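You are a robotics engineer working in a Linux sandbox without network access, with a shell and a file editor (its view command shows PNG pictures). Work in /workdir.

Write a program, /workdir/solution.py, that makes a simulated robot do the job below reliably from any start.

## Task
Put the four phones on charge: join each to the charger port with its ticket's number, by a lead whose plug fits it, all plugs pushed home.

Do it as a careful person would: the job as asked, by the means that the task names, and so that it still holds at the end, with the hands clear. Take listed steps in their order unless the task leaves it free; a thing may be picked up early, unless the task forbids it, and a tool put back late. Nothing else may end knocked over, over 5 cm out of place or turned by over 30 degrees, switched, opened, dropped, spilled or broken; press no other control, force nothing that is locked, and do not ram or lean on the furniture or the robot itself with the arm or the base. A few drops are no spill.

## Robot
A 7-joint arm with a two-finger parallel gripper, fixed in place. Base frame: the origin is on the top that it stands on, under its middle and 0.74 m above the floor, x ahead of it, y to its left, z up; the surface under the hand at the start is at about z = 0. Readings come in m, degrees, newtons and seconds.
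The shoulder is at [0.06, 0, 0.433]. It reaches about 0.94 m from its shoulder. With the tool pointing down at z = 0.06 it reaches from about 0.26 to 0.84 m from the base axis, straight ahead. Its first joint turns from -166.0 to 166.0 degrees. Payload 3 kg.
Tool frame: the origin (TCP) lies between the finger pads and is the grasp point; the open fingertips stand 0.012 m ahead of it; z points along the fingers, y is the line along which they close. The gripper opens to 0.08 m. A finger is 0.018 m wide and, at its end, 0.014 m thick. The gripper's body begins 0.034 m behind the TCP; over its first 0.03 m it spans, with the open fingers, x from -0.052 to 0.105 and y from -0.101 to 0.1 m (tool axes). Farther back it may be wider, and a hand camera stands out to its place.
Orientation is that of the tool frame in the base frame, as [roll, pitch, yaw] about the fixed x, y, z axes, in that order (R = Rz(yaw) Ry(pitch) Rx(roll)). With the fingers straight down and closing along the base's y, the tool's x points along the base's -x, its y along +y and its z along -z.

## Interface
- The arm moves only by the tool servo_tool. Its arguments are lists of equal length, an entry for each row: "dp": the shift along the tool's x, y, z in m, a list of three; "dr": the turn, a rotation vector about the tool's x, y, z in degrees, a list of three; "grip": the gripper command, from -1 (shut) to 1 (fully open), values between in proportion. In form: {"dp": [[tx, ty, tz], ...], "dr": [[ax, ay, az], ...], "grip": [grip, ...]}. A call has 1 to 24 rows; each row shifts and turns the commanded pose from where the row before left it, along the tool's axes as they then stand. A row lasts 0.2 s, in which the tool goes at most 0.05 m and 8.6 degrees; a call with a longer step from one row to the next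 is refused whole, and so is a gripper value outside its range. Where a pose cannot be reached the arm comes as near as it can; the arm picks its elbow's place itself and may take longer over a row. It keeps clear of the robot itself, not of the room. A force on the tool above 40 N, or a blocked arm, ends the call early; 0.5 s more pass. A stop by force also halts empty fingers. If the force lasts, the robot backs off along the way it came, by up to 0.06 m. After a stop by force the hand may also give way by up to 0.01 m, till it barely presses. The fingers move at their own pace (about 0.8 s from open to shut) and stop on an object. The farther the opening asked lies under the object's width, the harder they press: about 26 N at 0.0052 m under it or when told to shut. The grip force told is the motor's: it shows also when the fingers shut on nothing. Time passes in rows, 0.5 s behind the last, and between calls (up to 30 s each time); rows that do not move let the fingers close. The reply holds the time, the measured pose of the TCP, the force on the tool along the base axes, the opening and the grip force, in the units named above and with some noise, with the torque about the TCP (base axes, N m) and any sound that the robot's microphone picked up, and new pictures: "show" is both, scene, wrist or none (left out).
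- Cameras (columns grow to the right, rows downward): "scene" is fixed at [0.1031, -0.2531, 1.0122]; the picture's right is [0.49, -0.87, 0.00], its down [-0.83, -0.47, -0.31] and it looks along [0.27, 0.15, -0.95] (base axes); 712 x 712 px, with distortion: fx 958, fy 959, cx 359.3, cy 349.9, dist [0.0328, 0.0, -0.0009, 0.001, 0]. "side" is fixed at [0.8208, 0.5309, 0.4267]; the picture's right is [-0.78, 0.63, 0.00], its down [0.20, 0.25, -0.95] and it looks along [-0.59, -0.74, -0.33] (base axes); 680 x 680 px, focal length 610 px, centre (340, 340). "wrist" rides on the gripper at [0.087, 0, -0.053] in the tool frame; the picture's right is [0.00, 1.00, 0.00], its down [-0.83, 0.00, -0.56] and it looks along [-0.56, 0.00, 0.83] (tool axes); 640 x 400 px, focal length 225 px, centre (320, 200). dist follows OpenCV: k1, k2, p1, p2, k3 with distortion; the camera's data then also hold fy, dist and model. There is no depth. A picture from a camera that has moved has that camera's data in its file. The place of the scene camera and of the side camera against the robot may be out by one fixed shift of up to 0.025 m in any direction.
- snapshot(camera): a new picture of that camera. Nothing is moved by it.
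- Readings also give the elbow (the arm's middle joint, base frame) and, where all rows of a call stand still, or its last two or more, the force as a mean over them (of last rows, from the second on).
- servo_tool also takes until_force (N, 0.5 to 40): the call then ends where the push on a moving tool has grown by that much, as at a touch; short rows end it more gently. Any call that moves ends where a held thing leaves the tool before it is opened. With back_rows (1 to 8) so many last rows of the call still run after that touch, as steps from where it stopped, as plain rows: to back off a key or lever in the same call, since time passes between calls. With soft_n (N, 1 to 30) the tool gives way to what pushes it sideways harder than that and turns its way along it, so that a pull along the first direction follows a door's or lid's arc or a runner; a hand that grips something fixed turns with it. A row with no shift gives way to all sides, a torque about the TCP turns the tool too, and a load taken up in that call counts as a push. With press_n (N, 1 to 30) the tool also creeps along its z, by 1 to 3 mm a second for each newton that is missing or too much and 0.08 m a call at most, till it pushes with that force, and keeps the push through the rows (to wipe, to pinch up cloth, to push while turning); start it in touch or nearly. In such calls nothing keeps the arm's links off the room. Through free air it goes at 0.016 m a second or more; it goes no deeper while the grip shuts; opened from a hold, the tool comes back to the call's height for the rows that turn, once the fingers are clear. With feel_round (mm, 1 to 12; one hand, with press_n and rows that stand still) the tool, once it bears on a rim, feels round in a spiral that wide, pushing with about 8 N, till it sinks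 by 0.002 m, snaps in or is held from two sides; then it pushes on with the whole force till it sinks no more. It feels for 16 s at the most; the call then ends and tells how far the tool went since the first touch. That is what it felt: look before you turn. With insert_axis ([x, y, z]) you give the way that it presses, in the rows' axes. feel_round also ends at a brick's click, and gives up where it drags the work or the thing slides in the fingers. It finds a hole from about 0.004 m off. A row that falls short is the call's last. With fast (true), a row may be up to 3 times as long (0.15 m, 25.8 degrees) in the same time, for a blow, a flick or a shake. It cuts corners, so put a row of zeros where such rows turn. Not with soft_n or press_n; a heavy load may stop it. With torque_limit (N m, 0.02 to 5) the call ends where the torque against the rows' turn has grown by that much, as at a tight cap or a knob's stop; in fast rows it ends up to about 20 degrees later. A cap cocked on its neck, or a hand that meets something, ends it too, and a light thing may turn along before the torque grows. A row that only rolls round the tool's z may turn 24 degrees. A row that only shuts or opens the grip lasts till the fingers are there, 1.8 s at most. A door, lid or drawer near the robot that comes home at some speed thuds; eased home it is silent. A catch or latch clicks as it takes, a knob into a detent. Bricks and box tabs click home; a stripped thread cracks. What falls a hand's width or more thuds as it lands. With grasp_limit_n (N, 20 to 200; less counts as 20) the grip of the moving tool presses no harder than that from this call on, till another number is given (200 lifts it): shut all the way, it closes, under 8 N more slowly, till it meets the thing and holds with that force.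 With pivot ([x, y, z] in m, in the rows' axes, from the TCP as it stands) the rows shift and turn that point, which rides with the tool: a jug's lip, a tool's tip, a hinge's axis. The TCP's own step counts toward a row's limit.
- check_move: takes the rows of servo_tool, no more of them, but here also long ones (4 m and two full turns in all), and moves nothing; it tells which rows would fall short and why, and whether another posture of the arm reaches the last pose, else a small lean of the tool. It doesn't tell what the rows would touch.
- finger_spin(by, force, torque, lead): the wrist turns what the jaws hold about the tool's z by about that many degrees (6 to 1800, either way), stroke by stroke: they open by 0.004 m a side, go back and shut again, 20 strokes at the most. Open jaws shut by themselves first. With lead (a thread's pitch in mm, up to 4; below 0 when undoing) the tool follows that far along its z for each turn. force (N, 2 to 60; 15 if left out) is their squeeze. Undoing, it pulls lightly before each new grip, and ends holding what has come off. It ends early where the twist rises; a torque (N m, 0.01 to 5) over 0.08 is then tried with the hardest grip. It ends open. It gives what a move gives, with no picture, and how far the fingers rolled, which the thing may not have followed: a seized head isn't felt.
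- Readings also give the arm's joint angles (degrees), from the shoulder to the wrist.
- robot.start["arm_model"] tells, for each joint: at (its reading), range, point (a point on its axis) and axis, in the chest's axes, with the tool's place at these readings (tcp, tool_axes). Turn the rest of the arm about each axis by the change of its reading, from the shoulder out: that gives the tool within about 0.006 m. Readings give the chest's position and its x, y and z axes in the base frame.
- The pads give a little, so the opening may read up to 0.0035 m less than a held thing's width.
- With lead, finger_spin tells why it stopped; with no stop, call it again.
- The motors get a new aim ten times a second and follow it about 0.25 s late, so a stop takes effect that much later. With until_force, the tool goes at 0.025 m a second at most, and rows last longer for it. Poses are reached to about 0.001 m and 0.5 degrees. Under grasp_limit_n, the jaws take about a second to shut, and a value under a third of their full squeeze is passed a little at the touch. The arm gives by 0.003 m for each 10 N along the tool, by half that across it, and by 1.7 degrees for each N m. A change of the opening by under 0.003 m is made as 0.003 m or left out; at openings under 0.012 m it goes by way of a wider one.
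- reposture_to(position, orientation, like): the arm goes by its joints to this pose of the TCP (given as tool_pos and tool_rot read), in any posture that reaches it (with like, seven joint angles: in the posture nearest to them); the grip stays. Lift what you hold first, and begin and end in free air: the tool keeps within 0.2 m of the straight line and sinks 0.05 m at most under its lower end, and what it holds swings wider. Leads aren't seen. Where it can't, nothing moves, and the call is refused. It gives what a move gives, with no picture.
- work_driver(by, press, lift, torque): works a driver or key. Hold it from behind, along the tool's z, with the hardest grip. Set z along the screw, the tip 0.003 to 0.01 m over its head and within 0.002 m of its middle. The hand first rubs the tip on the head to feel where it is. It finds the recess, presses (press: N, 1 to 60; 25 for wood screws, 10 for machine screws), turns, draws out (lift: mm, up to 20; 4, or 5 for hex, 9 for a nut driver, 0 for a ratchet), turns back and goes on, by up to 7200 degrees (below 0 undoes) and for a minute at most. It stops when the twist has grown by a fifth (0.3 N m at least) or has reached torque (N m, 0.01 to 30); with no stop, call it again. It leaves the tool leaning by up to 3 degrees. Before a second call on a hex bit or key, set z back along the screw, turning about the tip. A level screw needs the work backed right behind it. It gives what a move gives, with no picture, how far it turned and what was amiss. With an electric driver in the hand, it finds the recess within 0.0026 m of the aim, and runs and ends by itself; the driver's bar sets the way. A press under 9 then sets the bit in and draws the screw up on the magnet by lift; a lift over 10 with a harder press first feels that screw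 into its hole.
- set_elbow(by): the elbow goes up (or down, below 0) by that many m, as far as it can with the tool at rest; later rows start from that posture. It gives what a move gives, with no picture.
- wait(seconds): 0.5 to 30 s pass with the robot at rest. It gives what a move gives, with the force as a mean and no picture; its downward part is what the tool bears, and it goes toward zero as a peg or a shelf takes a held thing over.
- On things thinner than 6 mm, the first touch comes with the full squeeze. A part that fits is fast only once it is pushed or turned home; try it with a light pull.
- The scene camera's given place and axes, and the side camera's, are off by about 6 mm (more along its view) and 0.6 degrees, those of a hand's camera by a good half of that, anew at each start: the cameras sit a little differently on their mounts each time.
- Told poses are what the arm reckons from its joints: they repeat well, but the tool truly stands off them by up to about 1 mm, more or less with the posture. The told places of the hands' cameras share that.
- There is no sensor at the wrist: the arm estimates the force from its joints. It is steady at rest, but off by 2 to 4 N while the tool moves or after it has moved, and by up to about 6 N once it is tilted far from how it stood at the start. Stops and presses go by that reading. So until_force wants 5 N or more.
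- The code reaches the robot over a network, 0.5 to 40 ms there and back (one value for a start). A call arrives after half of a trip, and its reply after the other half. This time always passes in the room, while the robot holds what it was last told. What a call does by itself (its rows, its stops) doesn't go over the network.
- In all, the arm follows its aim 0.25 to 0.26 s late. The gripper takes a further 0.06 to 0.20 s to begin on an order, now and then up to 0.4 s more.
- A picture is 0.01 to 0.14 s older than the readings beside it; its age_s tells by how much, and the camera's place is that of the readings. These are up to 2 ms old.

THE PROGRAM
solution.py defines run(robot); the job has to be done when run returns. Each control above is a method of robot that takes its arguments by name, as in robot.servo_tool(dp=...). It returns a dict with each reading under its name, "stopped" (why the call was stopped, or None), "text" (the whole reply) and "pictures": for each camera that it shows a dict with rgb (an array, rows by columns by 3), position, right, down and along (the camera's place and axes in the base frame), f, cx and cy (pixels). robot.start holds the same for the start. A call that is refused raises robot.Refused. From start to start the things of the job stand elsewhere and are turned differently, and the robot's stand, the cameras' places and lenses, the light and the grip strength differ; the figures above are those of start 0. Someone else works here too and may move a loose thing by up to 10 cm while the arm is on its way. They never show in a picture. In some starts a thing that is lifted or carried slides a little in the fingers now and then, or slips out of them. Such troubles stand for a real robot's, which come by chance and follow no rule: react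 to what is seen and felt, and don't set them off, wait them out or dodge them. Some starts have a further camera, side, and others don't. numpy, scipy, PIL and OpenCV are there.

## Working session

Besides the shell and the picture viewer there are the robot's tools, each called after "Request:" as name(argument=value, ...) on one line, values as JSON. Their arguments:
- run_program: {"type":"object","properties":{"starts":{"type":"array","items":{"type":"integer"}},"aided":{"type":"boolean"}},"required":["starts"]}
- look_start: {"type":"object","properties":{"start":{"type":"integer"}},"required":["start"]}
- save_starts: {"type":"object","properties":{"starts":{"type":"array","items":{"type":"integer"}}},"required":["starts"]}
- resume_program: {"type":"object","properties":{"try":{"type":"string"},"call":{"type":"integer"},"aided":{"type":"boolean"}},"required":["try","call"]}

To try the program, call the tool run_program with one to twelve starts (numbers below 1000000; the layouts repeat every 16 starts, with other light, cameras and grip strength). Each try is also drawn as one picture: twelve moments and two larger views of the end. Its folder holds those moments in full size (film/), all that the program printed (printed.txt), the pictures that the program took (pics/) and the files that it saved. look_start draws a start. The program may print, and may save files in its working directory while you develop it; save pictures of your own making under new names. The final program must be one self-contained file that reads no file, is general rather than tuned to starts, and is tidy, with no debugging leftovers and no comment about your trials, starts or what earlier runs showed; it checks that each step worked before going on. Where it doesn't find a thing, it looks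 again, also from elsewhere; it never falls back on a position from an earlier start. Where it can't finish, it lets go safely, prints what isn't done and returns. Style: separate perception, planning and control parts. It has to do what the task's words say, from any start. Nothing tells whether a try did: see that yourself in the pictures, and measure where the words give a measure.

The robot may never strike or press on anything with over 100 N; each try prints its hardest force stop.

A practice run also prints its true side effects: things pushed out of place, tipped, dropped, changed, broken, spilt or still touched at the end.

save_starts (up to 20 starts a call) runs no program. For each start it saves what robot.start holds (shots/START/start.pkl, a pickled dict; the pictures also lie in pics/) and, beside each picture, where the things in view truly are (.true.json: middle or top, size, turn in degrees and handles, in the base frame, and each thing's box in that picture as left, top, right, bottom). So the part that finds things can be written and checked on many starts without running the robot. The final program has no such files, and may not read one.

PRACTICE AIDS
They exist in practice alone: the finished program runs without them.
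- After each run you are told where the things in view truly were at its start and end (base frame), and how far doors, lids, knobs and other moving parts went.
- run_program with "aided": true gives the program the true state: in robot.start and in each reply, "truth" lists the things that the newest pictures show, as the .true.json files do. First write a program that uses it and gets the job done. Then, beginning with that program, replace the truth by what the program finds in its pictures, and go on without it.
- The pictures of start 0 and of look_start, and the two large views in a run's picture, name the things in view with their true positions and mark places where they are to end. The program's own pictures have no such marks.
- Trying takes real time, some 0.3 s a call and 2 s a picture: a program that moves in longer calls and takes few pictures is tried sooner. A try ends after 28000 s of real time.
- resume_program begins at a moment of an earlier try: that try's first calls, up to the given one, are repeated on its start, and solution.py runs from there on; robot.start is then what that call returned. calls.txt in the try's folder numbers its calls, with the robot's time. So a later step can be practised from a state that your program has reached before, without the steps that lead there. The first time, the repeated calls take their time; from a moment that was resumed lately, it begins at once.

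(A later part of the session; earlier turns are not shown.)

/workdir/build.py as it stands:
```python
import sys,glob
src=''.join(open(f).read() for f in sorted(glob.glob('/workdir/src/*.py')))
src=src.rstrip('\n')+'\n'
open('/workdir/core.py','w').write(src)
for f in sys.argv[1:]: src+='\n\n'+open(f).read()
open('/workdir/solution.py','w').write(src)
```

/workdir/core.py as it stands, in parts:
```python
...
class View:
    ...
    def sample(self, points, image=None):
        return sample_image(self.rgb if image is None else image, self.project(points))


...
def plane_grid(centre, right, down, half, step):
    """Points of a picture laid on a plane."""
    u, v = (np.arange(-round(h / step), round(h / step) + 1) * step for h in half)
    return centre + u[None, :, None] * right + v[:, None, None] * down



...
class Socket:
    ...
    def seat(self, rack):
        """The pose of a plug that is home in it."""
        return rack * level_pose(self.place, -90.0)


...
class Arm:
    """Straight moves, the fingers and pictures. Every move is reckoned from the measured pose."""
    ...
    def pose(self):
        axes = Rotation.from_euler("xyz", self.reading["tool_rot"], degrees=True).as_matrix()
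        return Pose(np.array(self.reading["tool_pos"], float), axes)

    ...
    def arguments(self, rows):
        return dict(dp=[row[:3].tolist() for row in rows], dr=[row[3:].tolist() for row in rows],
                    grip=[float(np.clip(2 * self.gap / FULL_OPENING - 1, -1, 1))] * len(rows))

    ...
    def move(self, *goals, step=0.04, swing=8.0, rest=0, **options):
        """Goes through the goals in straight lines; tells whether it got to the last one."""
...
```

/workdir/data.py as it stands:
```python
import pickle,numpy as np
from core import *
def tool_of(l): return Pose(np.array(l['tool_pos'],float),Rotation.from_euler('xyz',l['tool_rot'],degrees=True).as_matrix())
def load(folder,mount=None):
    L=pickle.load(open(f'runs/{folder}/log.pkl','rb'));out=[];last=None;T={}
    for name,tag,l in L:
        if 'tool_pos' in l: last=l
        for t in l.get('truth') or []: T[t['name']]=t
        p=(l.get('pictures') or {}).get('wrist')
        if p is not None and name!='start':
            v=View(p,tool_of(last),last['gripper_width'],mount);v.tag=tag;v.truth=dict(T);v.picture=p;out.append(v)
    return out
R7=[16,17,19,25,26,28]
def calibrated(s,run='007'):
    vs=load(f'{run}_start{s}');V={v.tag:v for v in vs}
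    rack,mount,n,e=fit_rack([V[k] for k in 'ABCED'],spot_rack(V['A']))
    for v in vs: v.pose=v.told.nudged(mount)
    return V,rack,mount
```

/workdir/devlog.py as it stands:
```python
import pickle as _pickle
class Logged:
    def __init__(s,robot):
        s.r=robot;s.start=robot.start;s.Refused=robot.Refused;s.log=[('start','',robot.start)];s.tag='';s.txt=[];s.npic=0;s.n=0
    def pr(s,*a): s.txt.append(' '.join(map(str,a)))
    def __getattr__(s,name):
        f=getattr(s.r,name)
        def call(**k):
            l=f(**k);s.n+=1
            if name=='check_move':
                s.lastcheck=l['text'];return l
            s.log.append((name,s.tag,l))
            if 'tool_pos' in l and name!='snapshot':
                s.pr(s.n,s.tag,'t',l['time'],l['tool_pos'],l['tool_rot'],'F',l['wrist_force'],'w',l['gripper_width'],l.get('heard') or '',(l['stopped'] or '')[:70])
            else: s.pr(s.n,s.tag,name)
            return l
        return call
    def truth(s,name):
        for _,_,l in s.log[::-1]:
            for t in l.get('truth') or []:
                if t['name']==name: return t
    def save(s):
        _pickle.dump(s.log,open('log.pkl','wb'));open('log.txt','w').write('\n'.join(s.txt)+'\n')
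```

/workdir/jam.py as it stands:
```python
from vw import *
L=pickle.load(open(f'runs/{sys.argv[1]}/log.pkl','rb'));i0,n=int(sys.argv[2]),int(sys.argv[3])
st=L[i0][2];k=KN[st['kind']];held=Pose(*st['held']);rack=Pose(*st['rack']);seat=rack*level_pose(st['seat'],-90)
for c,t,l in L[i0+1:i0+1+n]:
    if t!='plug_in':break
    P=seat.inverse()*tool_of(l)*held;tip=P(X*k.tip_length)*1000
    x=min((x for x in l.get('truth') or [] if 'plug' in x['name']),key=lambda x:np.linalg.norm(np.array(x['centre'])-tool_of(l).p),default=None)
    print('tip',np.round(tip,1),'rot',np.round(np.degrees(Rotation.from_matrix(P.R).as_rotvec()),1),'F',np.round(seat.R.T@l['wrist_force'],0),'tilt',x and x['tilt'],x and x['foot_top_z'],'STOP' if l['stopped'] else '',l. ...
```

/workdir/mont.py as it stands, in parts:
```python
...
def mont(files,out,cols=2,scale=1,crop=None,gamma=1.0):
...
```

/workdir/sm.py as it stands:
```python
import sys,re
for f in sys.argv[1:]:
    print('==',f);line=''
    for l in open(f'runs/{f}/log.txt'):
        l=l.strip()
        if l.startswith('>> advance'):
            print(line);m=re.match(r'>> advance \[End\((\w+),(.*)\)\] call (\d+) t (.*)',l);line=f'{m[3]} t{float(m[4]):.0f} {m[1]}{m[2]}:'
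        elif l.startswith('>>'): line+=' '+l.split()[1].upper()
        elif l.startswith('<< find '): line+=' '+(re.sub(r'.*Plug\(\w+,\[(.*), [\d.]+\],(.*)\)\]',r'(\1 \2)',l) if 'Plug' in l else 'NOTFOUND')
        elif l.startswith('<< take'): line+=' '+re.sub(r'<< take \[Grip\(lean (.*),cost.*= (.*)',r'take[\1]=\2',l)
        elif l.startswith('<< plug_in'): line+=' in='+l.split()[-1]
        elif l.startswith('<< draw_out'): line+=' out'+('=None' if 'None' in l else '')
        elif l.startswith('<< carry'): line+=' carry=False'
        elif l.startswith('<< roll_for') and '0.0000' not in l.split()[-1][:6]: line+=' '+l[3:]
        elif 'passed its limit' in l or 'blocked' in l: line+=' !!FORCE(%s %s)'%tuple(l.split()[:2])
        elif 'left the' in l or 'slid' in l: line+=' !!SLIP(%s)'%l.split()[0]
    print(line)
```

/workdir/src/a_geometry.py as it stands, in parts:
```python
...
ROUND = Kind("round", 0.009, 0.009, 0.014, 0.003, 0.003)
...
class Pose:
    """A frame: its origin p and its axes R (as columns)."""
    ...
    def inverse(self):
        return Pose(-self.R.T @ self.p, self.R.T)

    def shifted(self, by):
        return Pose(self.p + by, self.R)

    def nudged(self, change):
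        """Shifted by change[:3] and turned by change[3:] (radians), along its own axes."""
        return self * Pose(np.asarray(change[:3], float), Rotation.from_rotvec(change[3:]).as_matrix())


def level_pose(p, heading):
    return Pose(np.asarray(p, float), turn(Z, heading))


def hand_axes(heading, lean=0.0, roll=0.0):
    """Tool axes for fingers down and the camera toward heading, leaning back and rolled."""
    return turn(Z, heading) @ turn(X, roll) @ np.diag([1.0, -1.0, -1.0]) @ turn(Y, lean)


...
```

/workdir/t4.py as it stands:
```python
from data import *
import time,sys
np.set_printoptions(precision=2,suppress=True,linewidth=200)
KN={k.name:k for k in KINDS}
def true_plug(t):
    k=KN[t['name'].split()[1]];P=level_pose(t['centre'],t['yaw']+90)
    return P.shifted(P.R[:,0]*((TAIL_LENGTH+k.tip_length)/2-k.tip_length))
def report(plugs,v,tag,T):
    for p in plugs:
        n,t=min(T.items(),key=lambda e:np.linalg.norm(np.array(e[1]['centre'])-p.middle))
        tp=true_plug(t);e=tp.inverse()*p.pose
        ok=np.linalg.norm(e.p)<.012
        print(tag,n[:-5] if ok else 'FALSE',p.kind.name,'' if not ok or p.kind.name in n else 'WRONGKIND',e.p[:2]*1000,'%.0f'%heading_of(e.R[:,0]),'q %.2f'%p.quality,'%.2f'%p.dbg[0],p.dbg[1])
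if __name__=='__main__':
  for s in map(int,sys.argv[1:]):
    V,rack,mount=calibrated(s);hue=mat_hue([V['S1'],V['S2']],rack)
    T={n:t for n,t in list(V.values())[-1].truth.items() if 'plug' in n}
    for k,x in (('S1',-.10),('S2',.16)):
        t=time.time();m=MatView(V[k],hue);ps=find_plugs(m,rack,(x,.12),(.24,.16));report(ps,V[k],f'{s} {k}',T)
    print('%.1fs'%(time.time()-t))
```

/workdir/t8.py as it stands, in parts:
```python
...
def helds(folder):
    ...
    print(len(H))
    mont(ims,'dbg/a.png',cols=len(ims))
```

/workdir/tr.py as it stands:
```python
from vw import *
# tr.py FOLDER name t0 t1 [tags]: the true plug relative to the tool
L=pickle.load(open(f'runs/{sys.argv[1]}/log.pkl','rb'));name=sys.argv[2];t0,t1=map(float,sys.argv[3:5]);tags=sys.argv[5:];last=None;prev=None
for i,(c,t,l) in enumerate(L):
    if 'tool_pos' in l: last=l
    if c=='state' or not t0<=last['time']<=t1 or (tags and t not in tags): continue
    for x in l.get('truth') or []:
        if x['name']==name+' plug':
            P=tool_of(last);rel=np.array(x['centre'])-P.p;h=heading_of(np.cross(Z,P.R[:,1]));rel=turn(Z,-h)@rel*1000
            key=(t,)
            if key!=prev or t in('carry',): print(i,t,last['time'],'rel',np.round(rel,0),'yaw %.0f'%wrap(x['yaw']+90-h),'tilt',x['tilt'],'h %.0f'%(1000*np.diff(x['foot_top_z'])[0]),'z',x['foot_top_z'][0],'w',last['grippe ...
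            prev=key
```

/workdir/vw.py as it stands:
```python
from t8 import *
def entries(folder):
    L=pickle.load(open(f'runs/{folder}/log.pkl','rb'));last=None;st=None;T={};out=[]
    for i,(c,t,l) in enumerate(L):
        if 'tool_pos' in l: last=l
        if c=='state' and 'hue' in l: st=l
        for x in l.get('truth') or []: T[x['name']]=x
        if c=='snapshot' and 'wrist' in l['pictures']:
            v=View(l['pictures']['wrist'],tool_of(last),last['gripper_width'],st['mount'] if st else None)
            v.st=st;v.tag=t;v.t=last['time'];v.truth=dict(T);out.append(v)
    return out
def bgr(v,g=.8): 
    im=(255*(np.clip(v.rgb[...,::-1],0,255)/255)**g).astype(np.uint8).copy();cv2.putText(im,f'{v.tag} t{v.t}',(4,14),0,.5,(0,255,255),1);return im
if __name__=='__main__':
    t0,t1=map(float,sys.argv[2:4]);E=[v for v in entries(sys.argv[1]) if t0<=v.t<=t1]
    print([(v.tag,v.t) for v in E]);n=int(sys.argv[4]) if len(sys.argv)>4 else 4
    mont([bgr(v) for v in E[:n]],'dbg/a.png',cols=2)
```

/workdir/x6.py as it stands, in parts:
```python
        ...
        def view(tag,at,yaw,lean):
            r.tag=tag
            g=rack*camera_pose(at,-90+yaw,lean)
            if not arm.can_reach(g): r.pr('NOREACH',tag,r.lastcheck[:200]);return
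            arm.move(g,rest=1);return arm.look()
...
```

```bash
cd /workdir && cat > x8.py <<'E'
def run(robot):
    r=Logged(robot);arm=Arm(r);arm.gap=.02
    G=Pose(np.array([.44,.12,.09]),hand_axes(-90,8));arm.move(G.shifted(Y*.02),rest=2)
    C=[G.shifted(Y*.02)]
    def go(tag,*ps,step=.008,rest=0,**o):
        rows=[]
        for p in ps:
            d=np.array(p)/1000+G.p-C[0].p;n=int(np.ceil(max(1,np.linalg.norm(d)/step)));rows+=[np.r_[G.R.T@d/n,0,0,0]]*n;C[0]=C[0].shifted(d)
        rows+=[np.zeros(6)]*rest
        arm.reading=r.servo_tool(**arm.arguments(rows),**o)
        e=(arm.pose.p-C[0].p)*1000;w=np.degrees(Rotation.from_matrix(arm.pose.R@G.R.T).as_rotvec())
        print(tag,np.round(e,1),np.round(w,1))
    go('start',(0,0,0))
    for i in range(3): go('stay',(0,0,0),rest=2)
    for i in range(4): go('same',(0,4,0),(0,0,0))
    for i in range(3): go('long',(0,12,0),(0,0,0),step=.004)
    for x,z in ((.5,0),(1,0),(.5,0),(0,0),(-.5,0),(0,0),(0,.5),(0,1),(0,.5),(0,0),(0,-.5),(0,0)):
        go(f'off {x} {z}',(x,4,z),(x,0,z))
    for x,z in ((0,0),(.5,0),(1,0),(0,0),(0,.5),(0,1),(0,0)):
        go(f'slow {x} {z}',(x,6,z),(x,0,z),step=.002)
        go(f'   on',(x,-5,z),step=.0015,until_force=6)
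    for i in range(3):
        go('wig',(2,0,0),(0,0,2),(-1.5,0,0),(0,0,-1.5),(1,0,0),(0,0,1),(-.5,0,0),(0,0,-.5),(0,0,0))
        go(f'   on',(0,-5,0),step=.0015,until_force=6)
E
python3 build.py devlog.py x8.py
```

```text
(no output)
```

Request:
run_program(starts=[19], aided=true)

```text
start 19: the program ran to its end; ended at 66 s after 44 calls; force stops 0; side effects: none; picture: runs/011_start19/film.png
truly, at the start (base frame, m): black charging lead middle [0.617, 0.203, 0.002]; black wide plug middle [0.661, 0.088, 0.004], turned -146.0 degrees; black round plug middle [0.709, 0.117, 0.004], turned -146.0 degrees; white charging lead middle [0.429, 0.323, 0.002]; white wide plug middle [0.406, 0.202, 0.004], turned -177.0 degrees; white flat plug middle [0.462, 0.206, 0.004], turned -177.0 degrees; grey charging lead middle [0.327, 0.284, 0.003]; grey wide plug middle [0.304, 0.163, 0.004], turned 156.0 degrees; grey round plug middle [0.252, 0.184, 0.004], turned 156.0 degrees; orange charging lead middle [0.32, 0.349, 0.002]; orange wide plug middle [0.302, 0.227, 0.004], turned 158.0 degrees; orange flat plug middle [0.25, 0.249, 0.004], turned 158.0 degrees; blue customer phone middle [0.508, 0.029, 0.035], turned 180.0 degrees; black customer phone middle [0.587, 0.016, 0.035], turned 180.0 degrees; red customer phone middle [0.272, 0.029, 0.035], turned 180.0 degrees; white customer phone middle [0.193, 0.016, 0.035], turned 180.0 degrees
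truly, at the end (base frame, m): black charging lead middle [0.617, 0.203, 0.002]; black wide plug middle [0.661, 0.088, 0.004], turned -146.0 degrees; black round plug middle [0.709, 0.117, 0.004], turned -146.0 degrees; white charging lead middle [0.429, 0.323, 0.002]; white wide plug middle [0.406, 0.202, 0.004], turned -177.0 degrees; white flat plug middle [0.462, 0.206, 0.004], turned -177.0 degrees; grey charging lead middle [0.327, 0.284, 0.003]; grey wide plug middle [0.304, 0.163, 0.004], turned 156.0 degrees; grey round plug middle [0.252, 0.184, 0.004], turned 156.0 degrees; orange charging lead middle [0.32, 0.349, 0.002]; orange wide plug middle [0.302, 0.227, 0.004], turned 158.0 degrees; orange flat plug middle [0.25, 0.249, 0.004], turned 158.0 degrees; blue customer phone middle [0.508, 0.029, 0.035], turned 180.0 degrees; black customer phone middle [0.587, 0.016, 0.035], turned 180.0 degrees; red customer phone middle [0.272, 0.029, 0.035], turned 180.0 degrees; white customer phone middle [0.193, 0.016, 0.035], turned 180.0 degrees
start [-0.5  0.   0.3] [-0. -0. -0.]
stay [-0.6  0.2  0.2] [-0.1  0.1 -0. ]
stay [-0.6  0.2  0.2] [-0.1  0.1 -0. ]
stay [-0.6  0.2  0.2] [-0.1  0.1 -0. ]
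same [-0.5 -0.3  0.1] [-0.   0.1 -0. ]
same [-0.3 -0.3  0.2] [-0.   0.1 -0. ]
same [-0.2  0.1  0.1] [-0. -0. -0.]
same [-0.7 -0.1  0. ] [-0.   0.1 -0. ]
long [-0.4 -0.2  0. ] [-0.   0.1 -0. ]
long [-0.1 -0.4 -0.1] [-0.   0.1 -0. ]
long [-0.9 -0.2  0.3] [-0. -0. -0.]
off 0.5 0 [-0.4 -0.4  0.1] [-0.   0.1 -0. ]
off 1 0 [-0.2  0.   0. ] [-0.   0.1 -0. ]
off 0.5 0 [-0.4  0.4  0. ] [-0.   0.1 -0. ]
off 0 0 [-1.  -0.7 -0.2] [-0.1  0.1 -0.1]
off -0.5 0 [-0.5 -0.3 -0.3] [-0.   0.1 -0. ]
off 0 0 [-1.2 -0.2  0. ] [-0.   0.1 -0. ]
off 0 0.5 [-0.6 -0.6  0.5] [-0. -0. -0.]
off 0 1 [-0.1 -0.2 -0.1] [-0.   0.1 -0. ]
off 0 0.5 [ 0.1 -0.2  0.3] [-0.   0.1 -0. ]
off 0 0 [-0.5 -0.2  0. ] [-0.1  0.1 -0. ]
off 0 -0.5 [-0.4  0.   0.5] [-0.   0.1 -0. ]
off 0 0 [-0.1 -0.6 -0.1] [-0.   0.1 -0. ]
slow 0 0 [-0.4 -0.6  0.2] [ 0.   0.1 -0.1]
   on [-1.  -0.1 -0.3] [ 0.   0.1 -0.1]
slow 0.5 0 [-0.8 -0.7  0. ] [ 0.   0.1 -0.1]
   on [-0.5 -0.4 -0.1] [ 0.   0.1 -0.1]
slow 1 0 [-0.5 -0.7  0.6] [-0.  -0.  -0.1]
   on [ 0.1 -0.1  0.6] [ 0.   0.1 -0.1]
slow 0 0 [-0.9 -0.5  1.3] [-0. -0. -0.]
   on [ 0.1 -0.6  1.1] [ 0.   0.1 -0.1]
slow 0 0.5 [-0.2 -0.5  0.2] [ 0.   0.1 -0.1]
   on [-0.9 -0.2  0.3] [ 0.   0.1 -0.1]
slow 0 1 [-0.2 -0.7  0.2] [-0.  -0.  -0.1]
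   on [-0.4 -0.4  0. ] [ 0.   0.1 -0.1]
slow 0 0 [-0.4 -0.3  0.1] [ 0.   0.1 -0.1]
   on [-1.  -0.8 -0.1] [ 0.   0.1 -0.1]
wig [-0.4 -0.8 -0.1] [-0.1  0.1 -0. ]
   on [-0.7 -0.1  0. ] [ 0.   0.1 -0.1]
wig [-1.  -0.6  0.1] [-0.1  0.1 -0. ]
   on [-0.6 -0.2  0. ] [ 0.   0.1 -0.1]
wig [-0.4  0.3 -0.7] [-0.1  0.1 -0. ]
   on [-0.7 -0.2 -0.4] [ 0.   0.1 -0.1]
```

```bash
cd /workdir && ls runs | tr '\n' ' '; grep -n 'feel_round' x*.py | cut -c1-220; grep -n -i -B3 -A4 'felt\|feel' runs/006*/log.txt runs/006*/printed.txt 2>/dev/null -h | cut -c1-260 | head -40
```

```text
002_start4 003_start4 004_start4 005_start11 006_start11 007_start16 007_start17 007_start19 007_start25 007_start26 007_start28 008_start20 009_start16 009_start19 009_start20 009_start26 010_start16 010_start19 010_start20 011_start19 x3.py:17:            x.servo([[0,0,0]]*6,[[0,0,0]]*6,'RES feel',press_n=20,feel_round=5,insert_axis=(R.T@[0,-1,0]).tolist(),show='wrist');x.show_truth(name)
x5.py:21:                x.servo([[0,0,0]]*6,[[0,0,0]]*6,'feel',press_n=18,feel_round=4,insert_axis=(x.R.T@-n).tolist(),show='wrist');x.show_truth(name)
60-push t 72.2 [0.5892, 0.1117, 0.039] [155.2, -13.2, -83.4] F [-1.0, 3.1, -0.4] w 0.0094 36.4 STOP stopped in row 7: the force on the tool changed by as much as was asked; the commanded pose now lies on the row's line, as far along as the tool got
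61-off [-0.2  6.1 -0.2]
62-   TRUTH white flat plug [0.587, 0.103, 0.034] -177.0 94 [0.027, 0.041]
63:feel t 89.3 [0.5846, 0.1103, 0.0378] [153.5, -13.3, -82.8] F [4.9, 8.5, -0.1] w 0.0088 36.2  
64-     | the tool went since the first touch: [-0.0051, -0.0015, -0.0012]
65-   TRUTH white flat plug [0.583, 0.103, 0.034] -160.0 108 [0.022, 0.046]
```

```bash
cd /workdir && grep -i -h -A1 'felt\|feel' runs/004*/log.txt runs/004*/printed.txt 2>/dev/null | cut -c1-330 | head -12; cat > ins.py <<'E'
from t4 import *
import pickle
def tries(folder):
    L=pickle.load(open(f'runs/{folder}/log.pkl','rb'));st=None;out=[]
    for i,(c,t,l) in enumerate(L):
        if c=='state' and t=='plug_in':
            st=l;k=KN[st['kind']];held=Pose(*st['held']);rack=Pose(*st['rack']);seat=rack*level_pose(st['seat'],-90);cur=[];out.append((i,k,st['seat'],held,cur));first=True
        elif t=='plug_in' and 'tool_pos' in l:
            P=seat.inverse()*tool_of(l)*held;tip=P(X*k.tip_length)*1000
            x=min((x for x in l.get('truth') or [] if 'plug' in x['name']),key=lambda x:np.linalg.norm(np.array(x['centre'])-tool_of(l).p),default=None)
            if first and x: cur.append('[tilt %d h%d dz%.1f]'%(x['tilt'],round(1000*np.diff(x['foot_top_z'])[0]),1000*(np.mean(x['foot_top_z'])-(tool_of(l)*held)(-X*.012)[2])));first=False
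            if l['stopped'] or l.get('heard'):
                cur.append('%.1f(%.1f,%.1f)%s'%(*tip,'S' if 'snap' in str(l.get('heard')) else ''))
    return out
if __name__=='__main__':
  for f in sys.argv[1:]:
    for i,k,s,held,cur in tries(f): print(i,k.name,'X%.0f'%(s[0]*1000),' '.join(cur[:9]+(['..%d..'%(len(cur)-10),cur[-1]] if len(cur)>10 else cur[9:])))
E
python3 ins.py 010_start16 010_start20
```

```text
RES feel t 96.5 [0.6369, 0.1472, 0.0446] [179.8, -16.6, -88.5] F [0.2, 1.3, -0.4] w 0.0109 28.3 STOP stopped in row 6: it sank and bears again, or is held from two sides; the commanded pose is now the measured one
     | the tool went since the first touch: [-0.0029, -0.0052, -0.0042] / stops so far: 1, the hardest at 40 N / stopped in row 6: it sank and bears again, or is held from two sides; the commanded pose is now the measured one
--
RES feel t 186.9 [0.3228, 0.1468, 0.0459] [-179.8, -16.9, -90.1] F [-0.8, 1.8, -0.1] w 0.0084 28.1 STOP stopped in row 6: it sank and bears again, or is held from two sides; the commanded pose is now the measured one
     | the tool went since the first touch: [-0.002, -0.014, -0.0017] / heard: snap / stops so far: 2, the hardest at 40 N / stopped in row 6: it sank and bears again, or is held from two sides; the commanded pose is now the measured one
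--
RES feel t 275.4 [0.3893, 0.1474, 0.0498] [179.5, -17.4, -89.9] F [0.4, 0.9, -0.7] w 0.0149 27.5 STOP stopped in row 6: it sank and bears again, or is held from two sides; the commanded pose is now the measured one
     | the tool went since the first touch: [-0.0017, -0.009, -0.0027] / heard: snap / stops so far: 2, the hardest at 40 N / stopped in row 6: it sank and bears again, or is held from two sides; the commanded pose is now the measured one
28 flat X197 [tilt 90 h7 dz-0.4] 1.0(2.9,-0.8) 3.1(0.1,0.4) 7.7(-0.0,0.2)S
52 flat X-197 [tilt 91 h8 dz-0.1] -0.1(4.0,-0.1) 0.9(0.6,-0.6) 6.3(1.1,-0.6)S
77 wide X17 [tilt 92 h10 dz0.3] -0.0(3.3,-0.1) 1.8(0.0,-0.6) 9.4(-0.1,-0.3)S
102 wide X51 [tilt 90 h9 dz0.1] 0.9(3.2,-0.5) 0.4(-0.7,0.1) 2.3(-0.3,-0.0) 10.2(-0.2,0.0)S
131 round X118 [tilt 90 h9 dz-0.1] 1.3(3.1,-0.5) 10.6(-0.1,0.4) 15.5(-0.1,0.4)S
201 wide X-51 [tilt 90 h9 dz-0.3] -0.8(3.3,-0.1) -0.9(0.0,0.2) -0.2(-0.9,-0.5) -1.0(1.2,-0.6) 0.8(-0.0,-1.2) 6.1(0.1,-1.1)S 9.1(0.1,-1.6)
379 wide X-17 [tilt 90 h8 dz-0.4] 0.2(3.4,0.1) 1.0(-0.0,0.5) 0.4(-1.1,0.1) 0.1(1.3,-0.2) 2.3(0.0,-1.3) 4.1(0.0,-1.3) 7.9(-0.2,-1.0)S 10.2(-0.1,-0.8)
421 flat X197 [tilt 90 h8 dz-0.5] 1.3(3.1,0.1) 2.5(0.3,0.4) 7.8(-0.4,-0.0)S
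28 flat X197 [tilt 90 h8 dz-0.4] 0.6(3.3,-0.1) -0.6(0.2,-0.1) 2.8(-0.5,0.0) 7.1(-0.9,0.4)S
57 flat X-197 [tilt 91 h8 dz0.5] 1.1(3.2,0.2) 3.0(0.4,-0.2) 7.8(0.7,-0.1)S
79 wide X17 [tilt 91 h9 dz0.7] 0.2(3.2,-0.3) 2.4(0.3,1.0) 9.7(0.1,0.8)S
105 wide X-51 [tilt 91 h9 dz-1.1] 0.6(3.4,0.0) 1.6(0.4,-0.1) 11.2(0.3,1.2)S
128 round X-118 [tilt 90 h9 dz0.1] 1.1(3.1,0.1) 9.6(0.2,-0.0) 15.2(0.5,-0.0)S
153 wide X51 [tilt 91 h8 dz-0.2] 0.1(2.7,0.1) 1.5(-0.2,0.0) 9.0(-0.0,0.2)S
176 round X118 [tilt 90 h9 dz0.0] 1.2(3.0,0.2) 9.8(-0.3,0.2) 15.2(0.0,0.1)S
202 wide X-17 [tilt 90 h8 dz0.1] -0.6(3.4,-0.4) 0.7(0.4,0.4) 8.6(0.3,0.4)S
225 flat X196 [tilt 90 h7 dz-0.5] 0.3(3.6,-0.3) 0.8(-0.6,-0.1) 0.7(-0.7,-0.4) 1.6(1.7,-0.0) 6.6(1.1,-0.0)S
```

```bash
cd /workdir; cat > t14.py <<'E'
from t8 import *
def held_roll(view,kind,pose):
    grid=plane_grid(np.array([kind.tip_length/2,0,.001]),Y,X,(kind.tip_width/2-.001,kind.tip_length/2+.007),.0003)
    shade=np.log(view.rgb+15);rolls=np.arange(-45,45.1,.5)
    sharp=[np.sum(np.diff(view.sample(pose.nudged([0,0,0,np.radians(r),0,0])(grid),shade).mean(1),axis=0)**2) for r in rolls]
    return rolls[np.argmax(sharp)]
if __name__=='__main__':
  ims=[]
  for f in sys.argv[1:]:
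    for i,v,st,T in helds(f):
        k=KN[st['kind']];held=Pose(*st['held']);P=v.tool*held
        x=min((x for x in T if 'plug' in x['name']),key=lambda x:np.linalg.norm(np.array(x['centre'])-P.p))
        r=held_roll(v,k,P) if k is not ROUND else 0
        g=plane_grid(np.array([-.007,0,0]),-Y,-X,(.01,.028),.0002)
        im=v.sample(P.nudged([0,0,0,np.radians(r),0,0])(g))[...,::-1];im=np.clip(255*(im/np.percentile(im,98))**.7,0,255).astype(np.uint8).copy()
        cv2.putText(im,'r%.1f t%d h%d'%(r,x['tilt'],round(1000*np.diff(x['foot_top_z'])[0])),(1,275),0,.38,(0,0,255),1)
        for xx in (0,-.022,k.tip_length): im[int((.021-xx)/.0002),:8]=(0,0,255)
        ims.append(im)
  mont(ims,'dbg/a.png',cols=14)
E
python3 t14.py 010_start19 010_start16 010_start20
```

```text
(no output)
```

View /workdir/dbg/a.png

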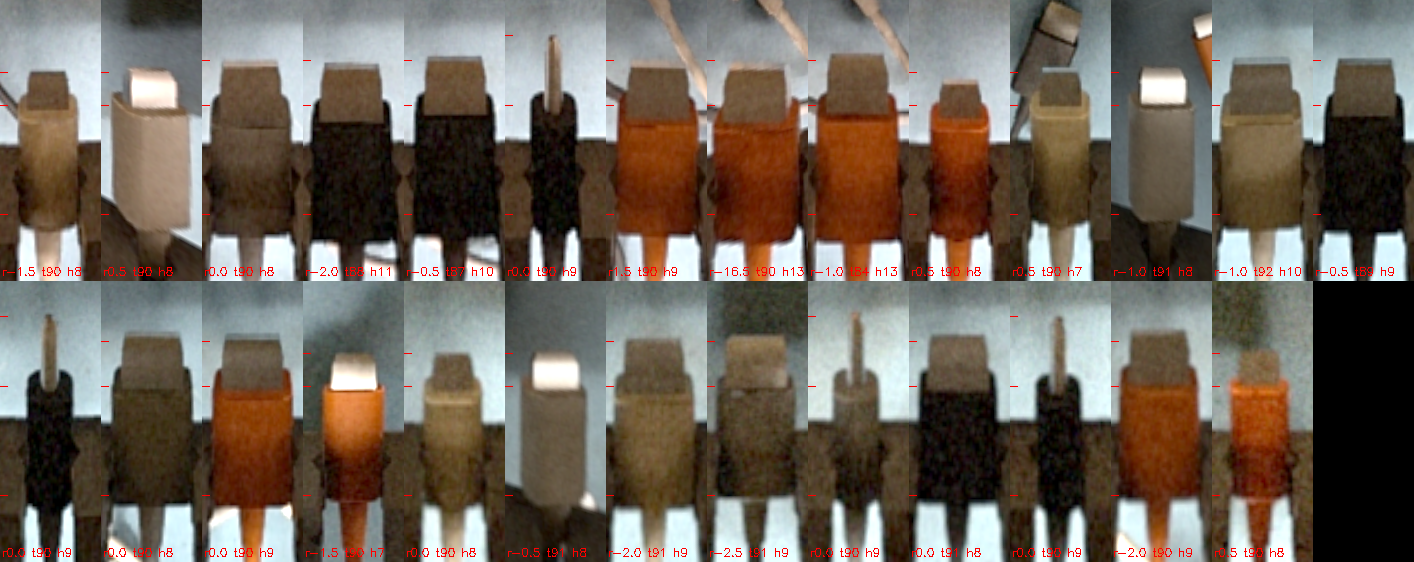

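```bash
cd /workdir && wc -l src/*.py && cat src/a_geometry.py src/b_camera.py src/g_arm.py
```

```text
  129 src/a_geometry.py
   73 src/b_camera.py
  192 src/c_rack.py
  185 src/d_plugs.py
  228 src/e_plan.py
   83 src/g_arm.py
  382 src/h_job.py
 1272 total
"""Put four phones on charge: join each to the charger port with its ticket's number.

Parts: geometry and the sizes of things, perception, planning, control, and the job itself.
Lengths are in metres and angles in degrees unless a name says otherwise.
"""
import itertools
from dataclasses import dataclass
from functools import cached_property

import cv2
import numpy as np
from scipy import ndimage
from scipy.optimize import least_squares, linear_sum_assignment
from scipy.spatial.transform import Rotation
from scipy.special import expit

# ======================================================================================
# Geometry and the sizes of things
# ======================================================================================

X, Y, Z = np.eye(3)

# Rack frame: x along the rack, y out of the sockets, z up; origin on the mat, under the
# middle of the charger's face.
PORT_X = (0.051, 0.017, -0.017, -0.051)
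PORT_Z = 0.0385
LABEL_Y, LABEL_Z, LABEL_HALF = -0.0224, 0.064, (0.0139, 0.01615)
CRADLES = ((0.197, -0.1027), (0.118, -0.0835), (-0.118, -0.0835), (-0.197, -0.1027))
TICKET_Z, TICKET_HALF = 0.042, (0.01755, 0.0166)
SOCKET_Z = 0.035


@dataclass(frozen=True)
class Kind:
    """A kind of plug. Its frame: origin on the shoulder where the tip leaves the body, x to the tip."""
    name: str
    width: float
    thickness: float
    tip_length: float
    tip_width: float
    tip_thickness: float


WIDE = Kind("wide", 0.016, 0.008, 0.009, 0.012, 0.0045)
FLAT = Kind("flat", 0.012, 0.008, 0.0065, 0.0083, 0.0026)
ROUND = Kind("round", 0.009, 0.009, 0.014, 0.003, 0.003)
KINDS = (WIDE, FLAT, ROUND)
BODY_LENGTH, TAIL_LENGTH = 0.022, 0.032
CORD_WIDTH, CORD_LENGTH, CORD_STEP = 0.0036, 0.38, 0.005

# The hand, in the tool frame.
FULL_OPENING = 0.08
CAMERA_AT = np.array([0.087, 0.0, -0.053])
FINGER = np.array([(side * x, y, z) for side in (-1, 1) for x, y, z in (
    (0.009, 0.0, 0.012), (0.009, 0.013, 0.012), (0.009, 0.0, -0.009), (0.0105, 0.025, -0.034),
    (0.0105, 0.002, -0.034))])
PAD_CORNERS = np.array([(0.0057, side * 0.0502, 0.0098) for side in (-1, 1)])
PALM_EDGE = np.array([0.018, 0.0, -0.034])


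def unit(v):
    return np.asarray(v, float) / np.linalg.norm(v)


def turn(axis, degrees):
    return Rotation.from_rotvec(unit(axis) * np.radians(degrees)).as_matrix()


def heading_of(v):
    return float(np.degrees(np.arctan2(v[1], v[0])))


def wrap(degrees):
    return (degrees + 180.0) % 360.0 - 180.0


@dataclass
class Pose:
    """A frame: its origin p and its axes R (as columns)."""
    p: np.ndarray
    R: np.ndarray

    def __call__(self, points):
        return np.asarray(points, float) @ self.R.T + self.p

    def __mul__(self, other):
        return Pose(self(other.p), self.R @ other.R)

    def inverse(self):
        return Pose(-self.R.T @ self.p, self.R.T)

    def shifted(self, by):
        return Pose(self.p + by, self.R)

    def nudged(self, change):
        """Shifted by change[:3] and turned by change[3:] (radians), along its own axes."""
        return self * Pose(np.asarray(change[:3], float), Rotation.from_rotvec(change[3:]).as_matrix())


def level_pose(p, heading):
    return Pose(np.asarray(p, float), turn(Z, heading))


def hand_axes(heading, lean=0.0, roll=0.0):
    """Tool axes for fingers down and the camera toward heading, leaning back and rolled."""
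    return turn(Z, heading) @ turn(X, roll) @ np.diag([1.0, -1.0, -1.0]) @ turn(Y, lean)


def wrist_turn(pose):
    """How far the camera is turned from facing the robot, which is the middle of the wrist's range."""
    return wrap(heading_of(np.cross(Z, pose.R[:, 1])) - heading_of(pose.p) - 180.0)


def by_the_front(start, goal):
    """The goal, behind a waypoint if the short way round would pass the end of the wrist's range."""
    swing = wrist_turn(goal) - wrist_turn(start)
    if abs(swing) < 130:
        return [goal]
    middle = (start.p + goal.p) / 2
    middle[2] = max(start.p[2], goal.p[2])
    return [Pose(middle, hand_axes(heading_of(middle) + 180.0 + wrist_turn(start) + swing / 2, 15.0)), goal]


def camera_pose(at, heading, lean):
    """The tool pose that puts the hand camera at a point."""
    axes = hand_axes(heading, lean)
    return Pose(np.asarray(at, float) - axes @ CAMERA_AT, axes)



# ======================================================================================
# Perception: pictures
# ======================================================================================

class View:
    """A picture and its camera; mount is the correction to the camera's told pose."""

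    def __init__(self, picture, tool=None, opening=None, mount=None):
        self.rgb = np.asarray(picture["rgb"], np.float32)[..., :3]
        u, _, vt = np.linalg.svd(np.array([picture["right"], picture["down"], picture["along"]], float).T)
        self.told = Pose(np.array(picture["position"], float), u @ vt)
        self.pose = self.told if mount is None else self.told.nudged(mount)
        self.focal = np.array([picture["f"], picture.get("fy", picture["f"])], float)
        self.centre = np.array([picture["cx"], picture["cy"]], float)
        self.k1 = float(picture.get("dist", [0.0])[0])
        self.tool, self.opening = tool, opening

    def project(self, points, pose=None):
        pose = pose or self.pose
        q = (np.asarray(points, float) - pose.p) @ pose.R
        q = q[..., :2] / np.maximum(q[..., 2:], 1e-3)
        return q * (1 + self.k1 * (q * q).sum(-1, keepdims=True)) * self.focal + self.centre

    def rays(self, pixels):
        q = (np.asarray(pixels, float) - self.centre) / self.focal
        q = q / (1 + self.k1 * (q * q).sum(-1, keepdims=True))
        return np.concatenate([q, np.ones_like(q[..., :1])], -1) @ self.pose.R.T

    def on_level(self, pixels, z):
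        """Where the rays of these pixels meet the height z."""
        ray = self.rays(pixels)
        return self.pose.p + ray * (z - self.pose.p[2]) / np.minimum(ray[..., 2:], -1e-3)

    def inside(self, pixels, margin=2.0):
        size = np.array(self.rgb.shape[1::-1]) - 1
        return np.all((pixels >= margin) & (pixels <= size - margin), -1)

    @cached_property
    def open_ground(self):
        """1 where the picture shows the room, 0 where it shows the hand."""
        mask = np.ones(self.rgb.shape[:2], np.float32)
        if self.tool is not None:
            for side in (-1, 1):
                corners = (FINGER + Y * self.opening / 2) * (1, side, 1)
                outline = cv2.convexHull(np.round(self.project(self.tool(corners))).astype(np.int32))
                cv2.fillConvexPoly(mask, outline, 0.0)
            mask[int(self.project(self.tool(PALM_EDGE))[1]):] = 0.0
            mask = cv2.erode(mask, np.ones((7, 7), np.uint8))
        return mask

    def shows(self, points):
        pixels = self.project(points)
        ahead = (points - self.pose.p) @ self.pose.R[:, 2] > 0.02
        return ahead & self.inside(pixels) & (sample_image(self.open_ground, pixels) > 0.5)

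    def sample(self, points, image=None):
        return sample_image(self.rgb if image is None else image, self.project(points))


def sample_image(image, pixels):
    """The image's values at an array of (column, row) places."""
    flat = np.asarray(pixels, np.float32).reshape(-1, pixels.shape[-2] if pixels.ndim > 1 else 1, 2)
    values = cv2.remap(image, flat[..., 0], flat[..., 1], cv2.INTER_LINEAR, borderMode=cv2.BORDER_REPLICATE)
    return values.reshape(pixels.shape[:-1] + image.shape[2:])


def plane_grid(centre, right, down, half, step):
    """Points of a picture laid on a plane."""
    u, v = (np.arange(-round(h / step), round(h / step) + 1) * step for h in half)
    return centre + u[None, :, None] * right + v[:, None, None] * down


# ======================================================================================
# Control: the arm
# ======================================================================================

class Arm:
    """Straight moves, the fingers and pictures. Every move is reckoned from the measured pose."""

    def __init__(self, robot):
        self.robot, self.reading = robot, robot.start
        self.gap, self.mount = FULL_OPENING, np.zeros(6)

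    @property
    def pose(self):
        axes = Rotation.from_euler("xyz", self.reading["tool_rot"], degrees=True).as_matrix()
        return Pose(np.array(self.reading["tool_pos"], float), axes)

    @property
    def opening(self):
        return self.reading["gripper_width"]

    def rows(self, goals, step, swing):
        rows, start = [], self.pose
        for goal in goals:
            for end in by_the_front(start, goal):
                change = Rotation.from_matrix(start.R.T @ end.R).as_rotvec()
                shift = end.p - start.p
                count = int(np.ceil(max(1, np.linalg.norm(shift) / step, np.degrees(np.linalg.norm(change)) / swing)))
                for k in range(count):
                    axes = start.R @ Rotation.from_rotvec(change * k / count).as_matrix()
                    rows.append(np.append(axes.T @ shift, np.degrees(change)) / count)
                start = end
        return rows

    def arguments(self, rows):
        return dict(dp=[row[:3].tolist() for row in rows], dr=[row[3:].tolist() for row in rows],
                    grip=[float(np.clip(2 * self.gap / FULL_OPENING - 1, -1, 1))] * len(rows))

    def can_reach(self, *goals):
        rows = self.rows(goals, 0.05, 8.5)
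        for stretch in (2, 4, 8):
            if len(rows) > 24:
                rows = self.rows(goals, 0.05 * stretch, 8.5 * stretch)
        try:
            return "every row is in reach" in self.robot.check_move(**self.arguments(rows))["text"]
        except self.robot.Refused:
            return False

    def move(self, *goals, step=0.04, swing=8.0, rest=0, **options):
        """Goes through the goals in straight lines; tells whether it got to the last one."""
        rows = self.rows(goals, step, swing) + [np.zeros(6)] * rest
        for first in range(0, len(rows), 24):
            self.reading = self.robot.servo_tool(**self.arguments(rows[first:first + 24]), **options)
            if self.reading["stopped"]:
                return False
        error = self.pose.inverse() * goals[-1]
        return np.linalg.norm(error.p) < 0.005 and Rotation.from_matrix(error.R).magnitude() < np.radians(2)

    def shift(self, by, **options):
        return self.move(self.pose.shifted(by), **options)

    def line_up(self, goal, way):
        """Comes to the goal along way, again and again until it stands on that line."""
        for _ in range(4):
            if not self.move(goal.shifted(-way * 0.004), goal, step=0.008):
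                return False
            if np.linalg.norm(np.cross(self.pose.p - goal.p, way)) < 0.00035:
                break
        return True

    def push(self, way, force, step=0.002):
        """Goes along way until the force has grown by that much."""
        self.shift(way, step=step, until_force=force)

    def set_fingers(self, gap):
        self.gap = gap
        self.reading = self.robot.servo_tool(**self.arguments([np.zeros(6)]))

    def heard(self, sound):
        return sound in str(self.reading.get("heard"))

    def look(self):
        picture = self.robot.snapshot(camera="wrist")["pictures"]["wrist"]
        return View(picture, self.pose, self.opening, self.mount)
```

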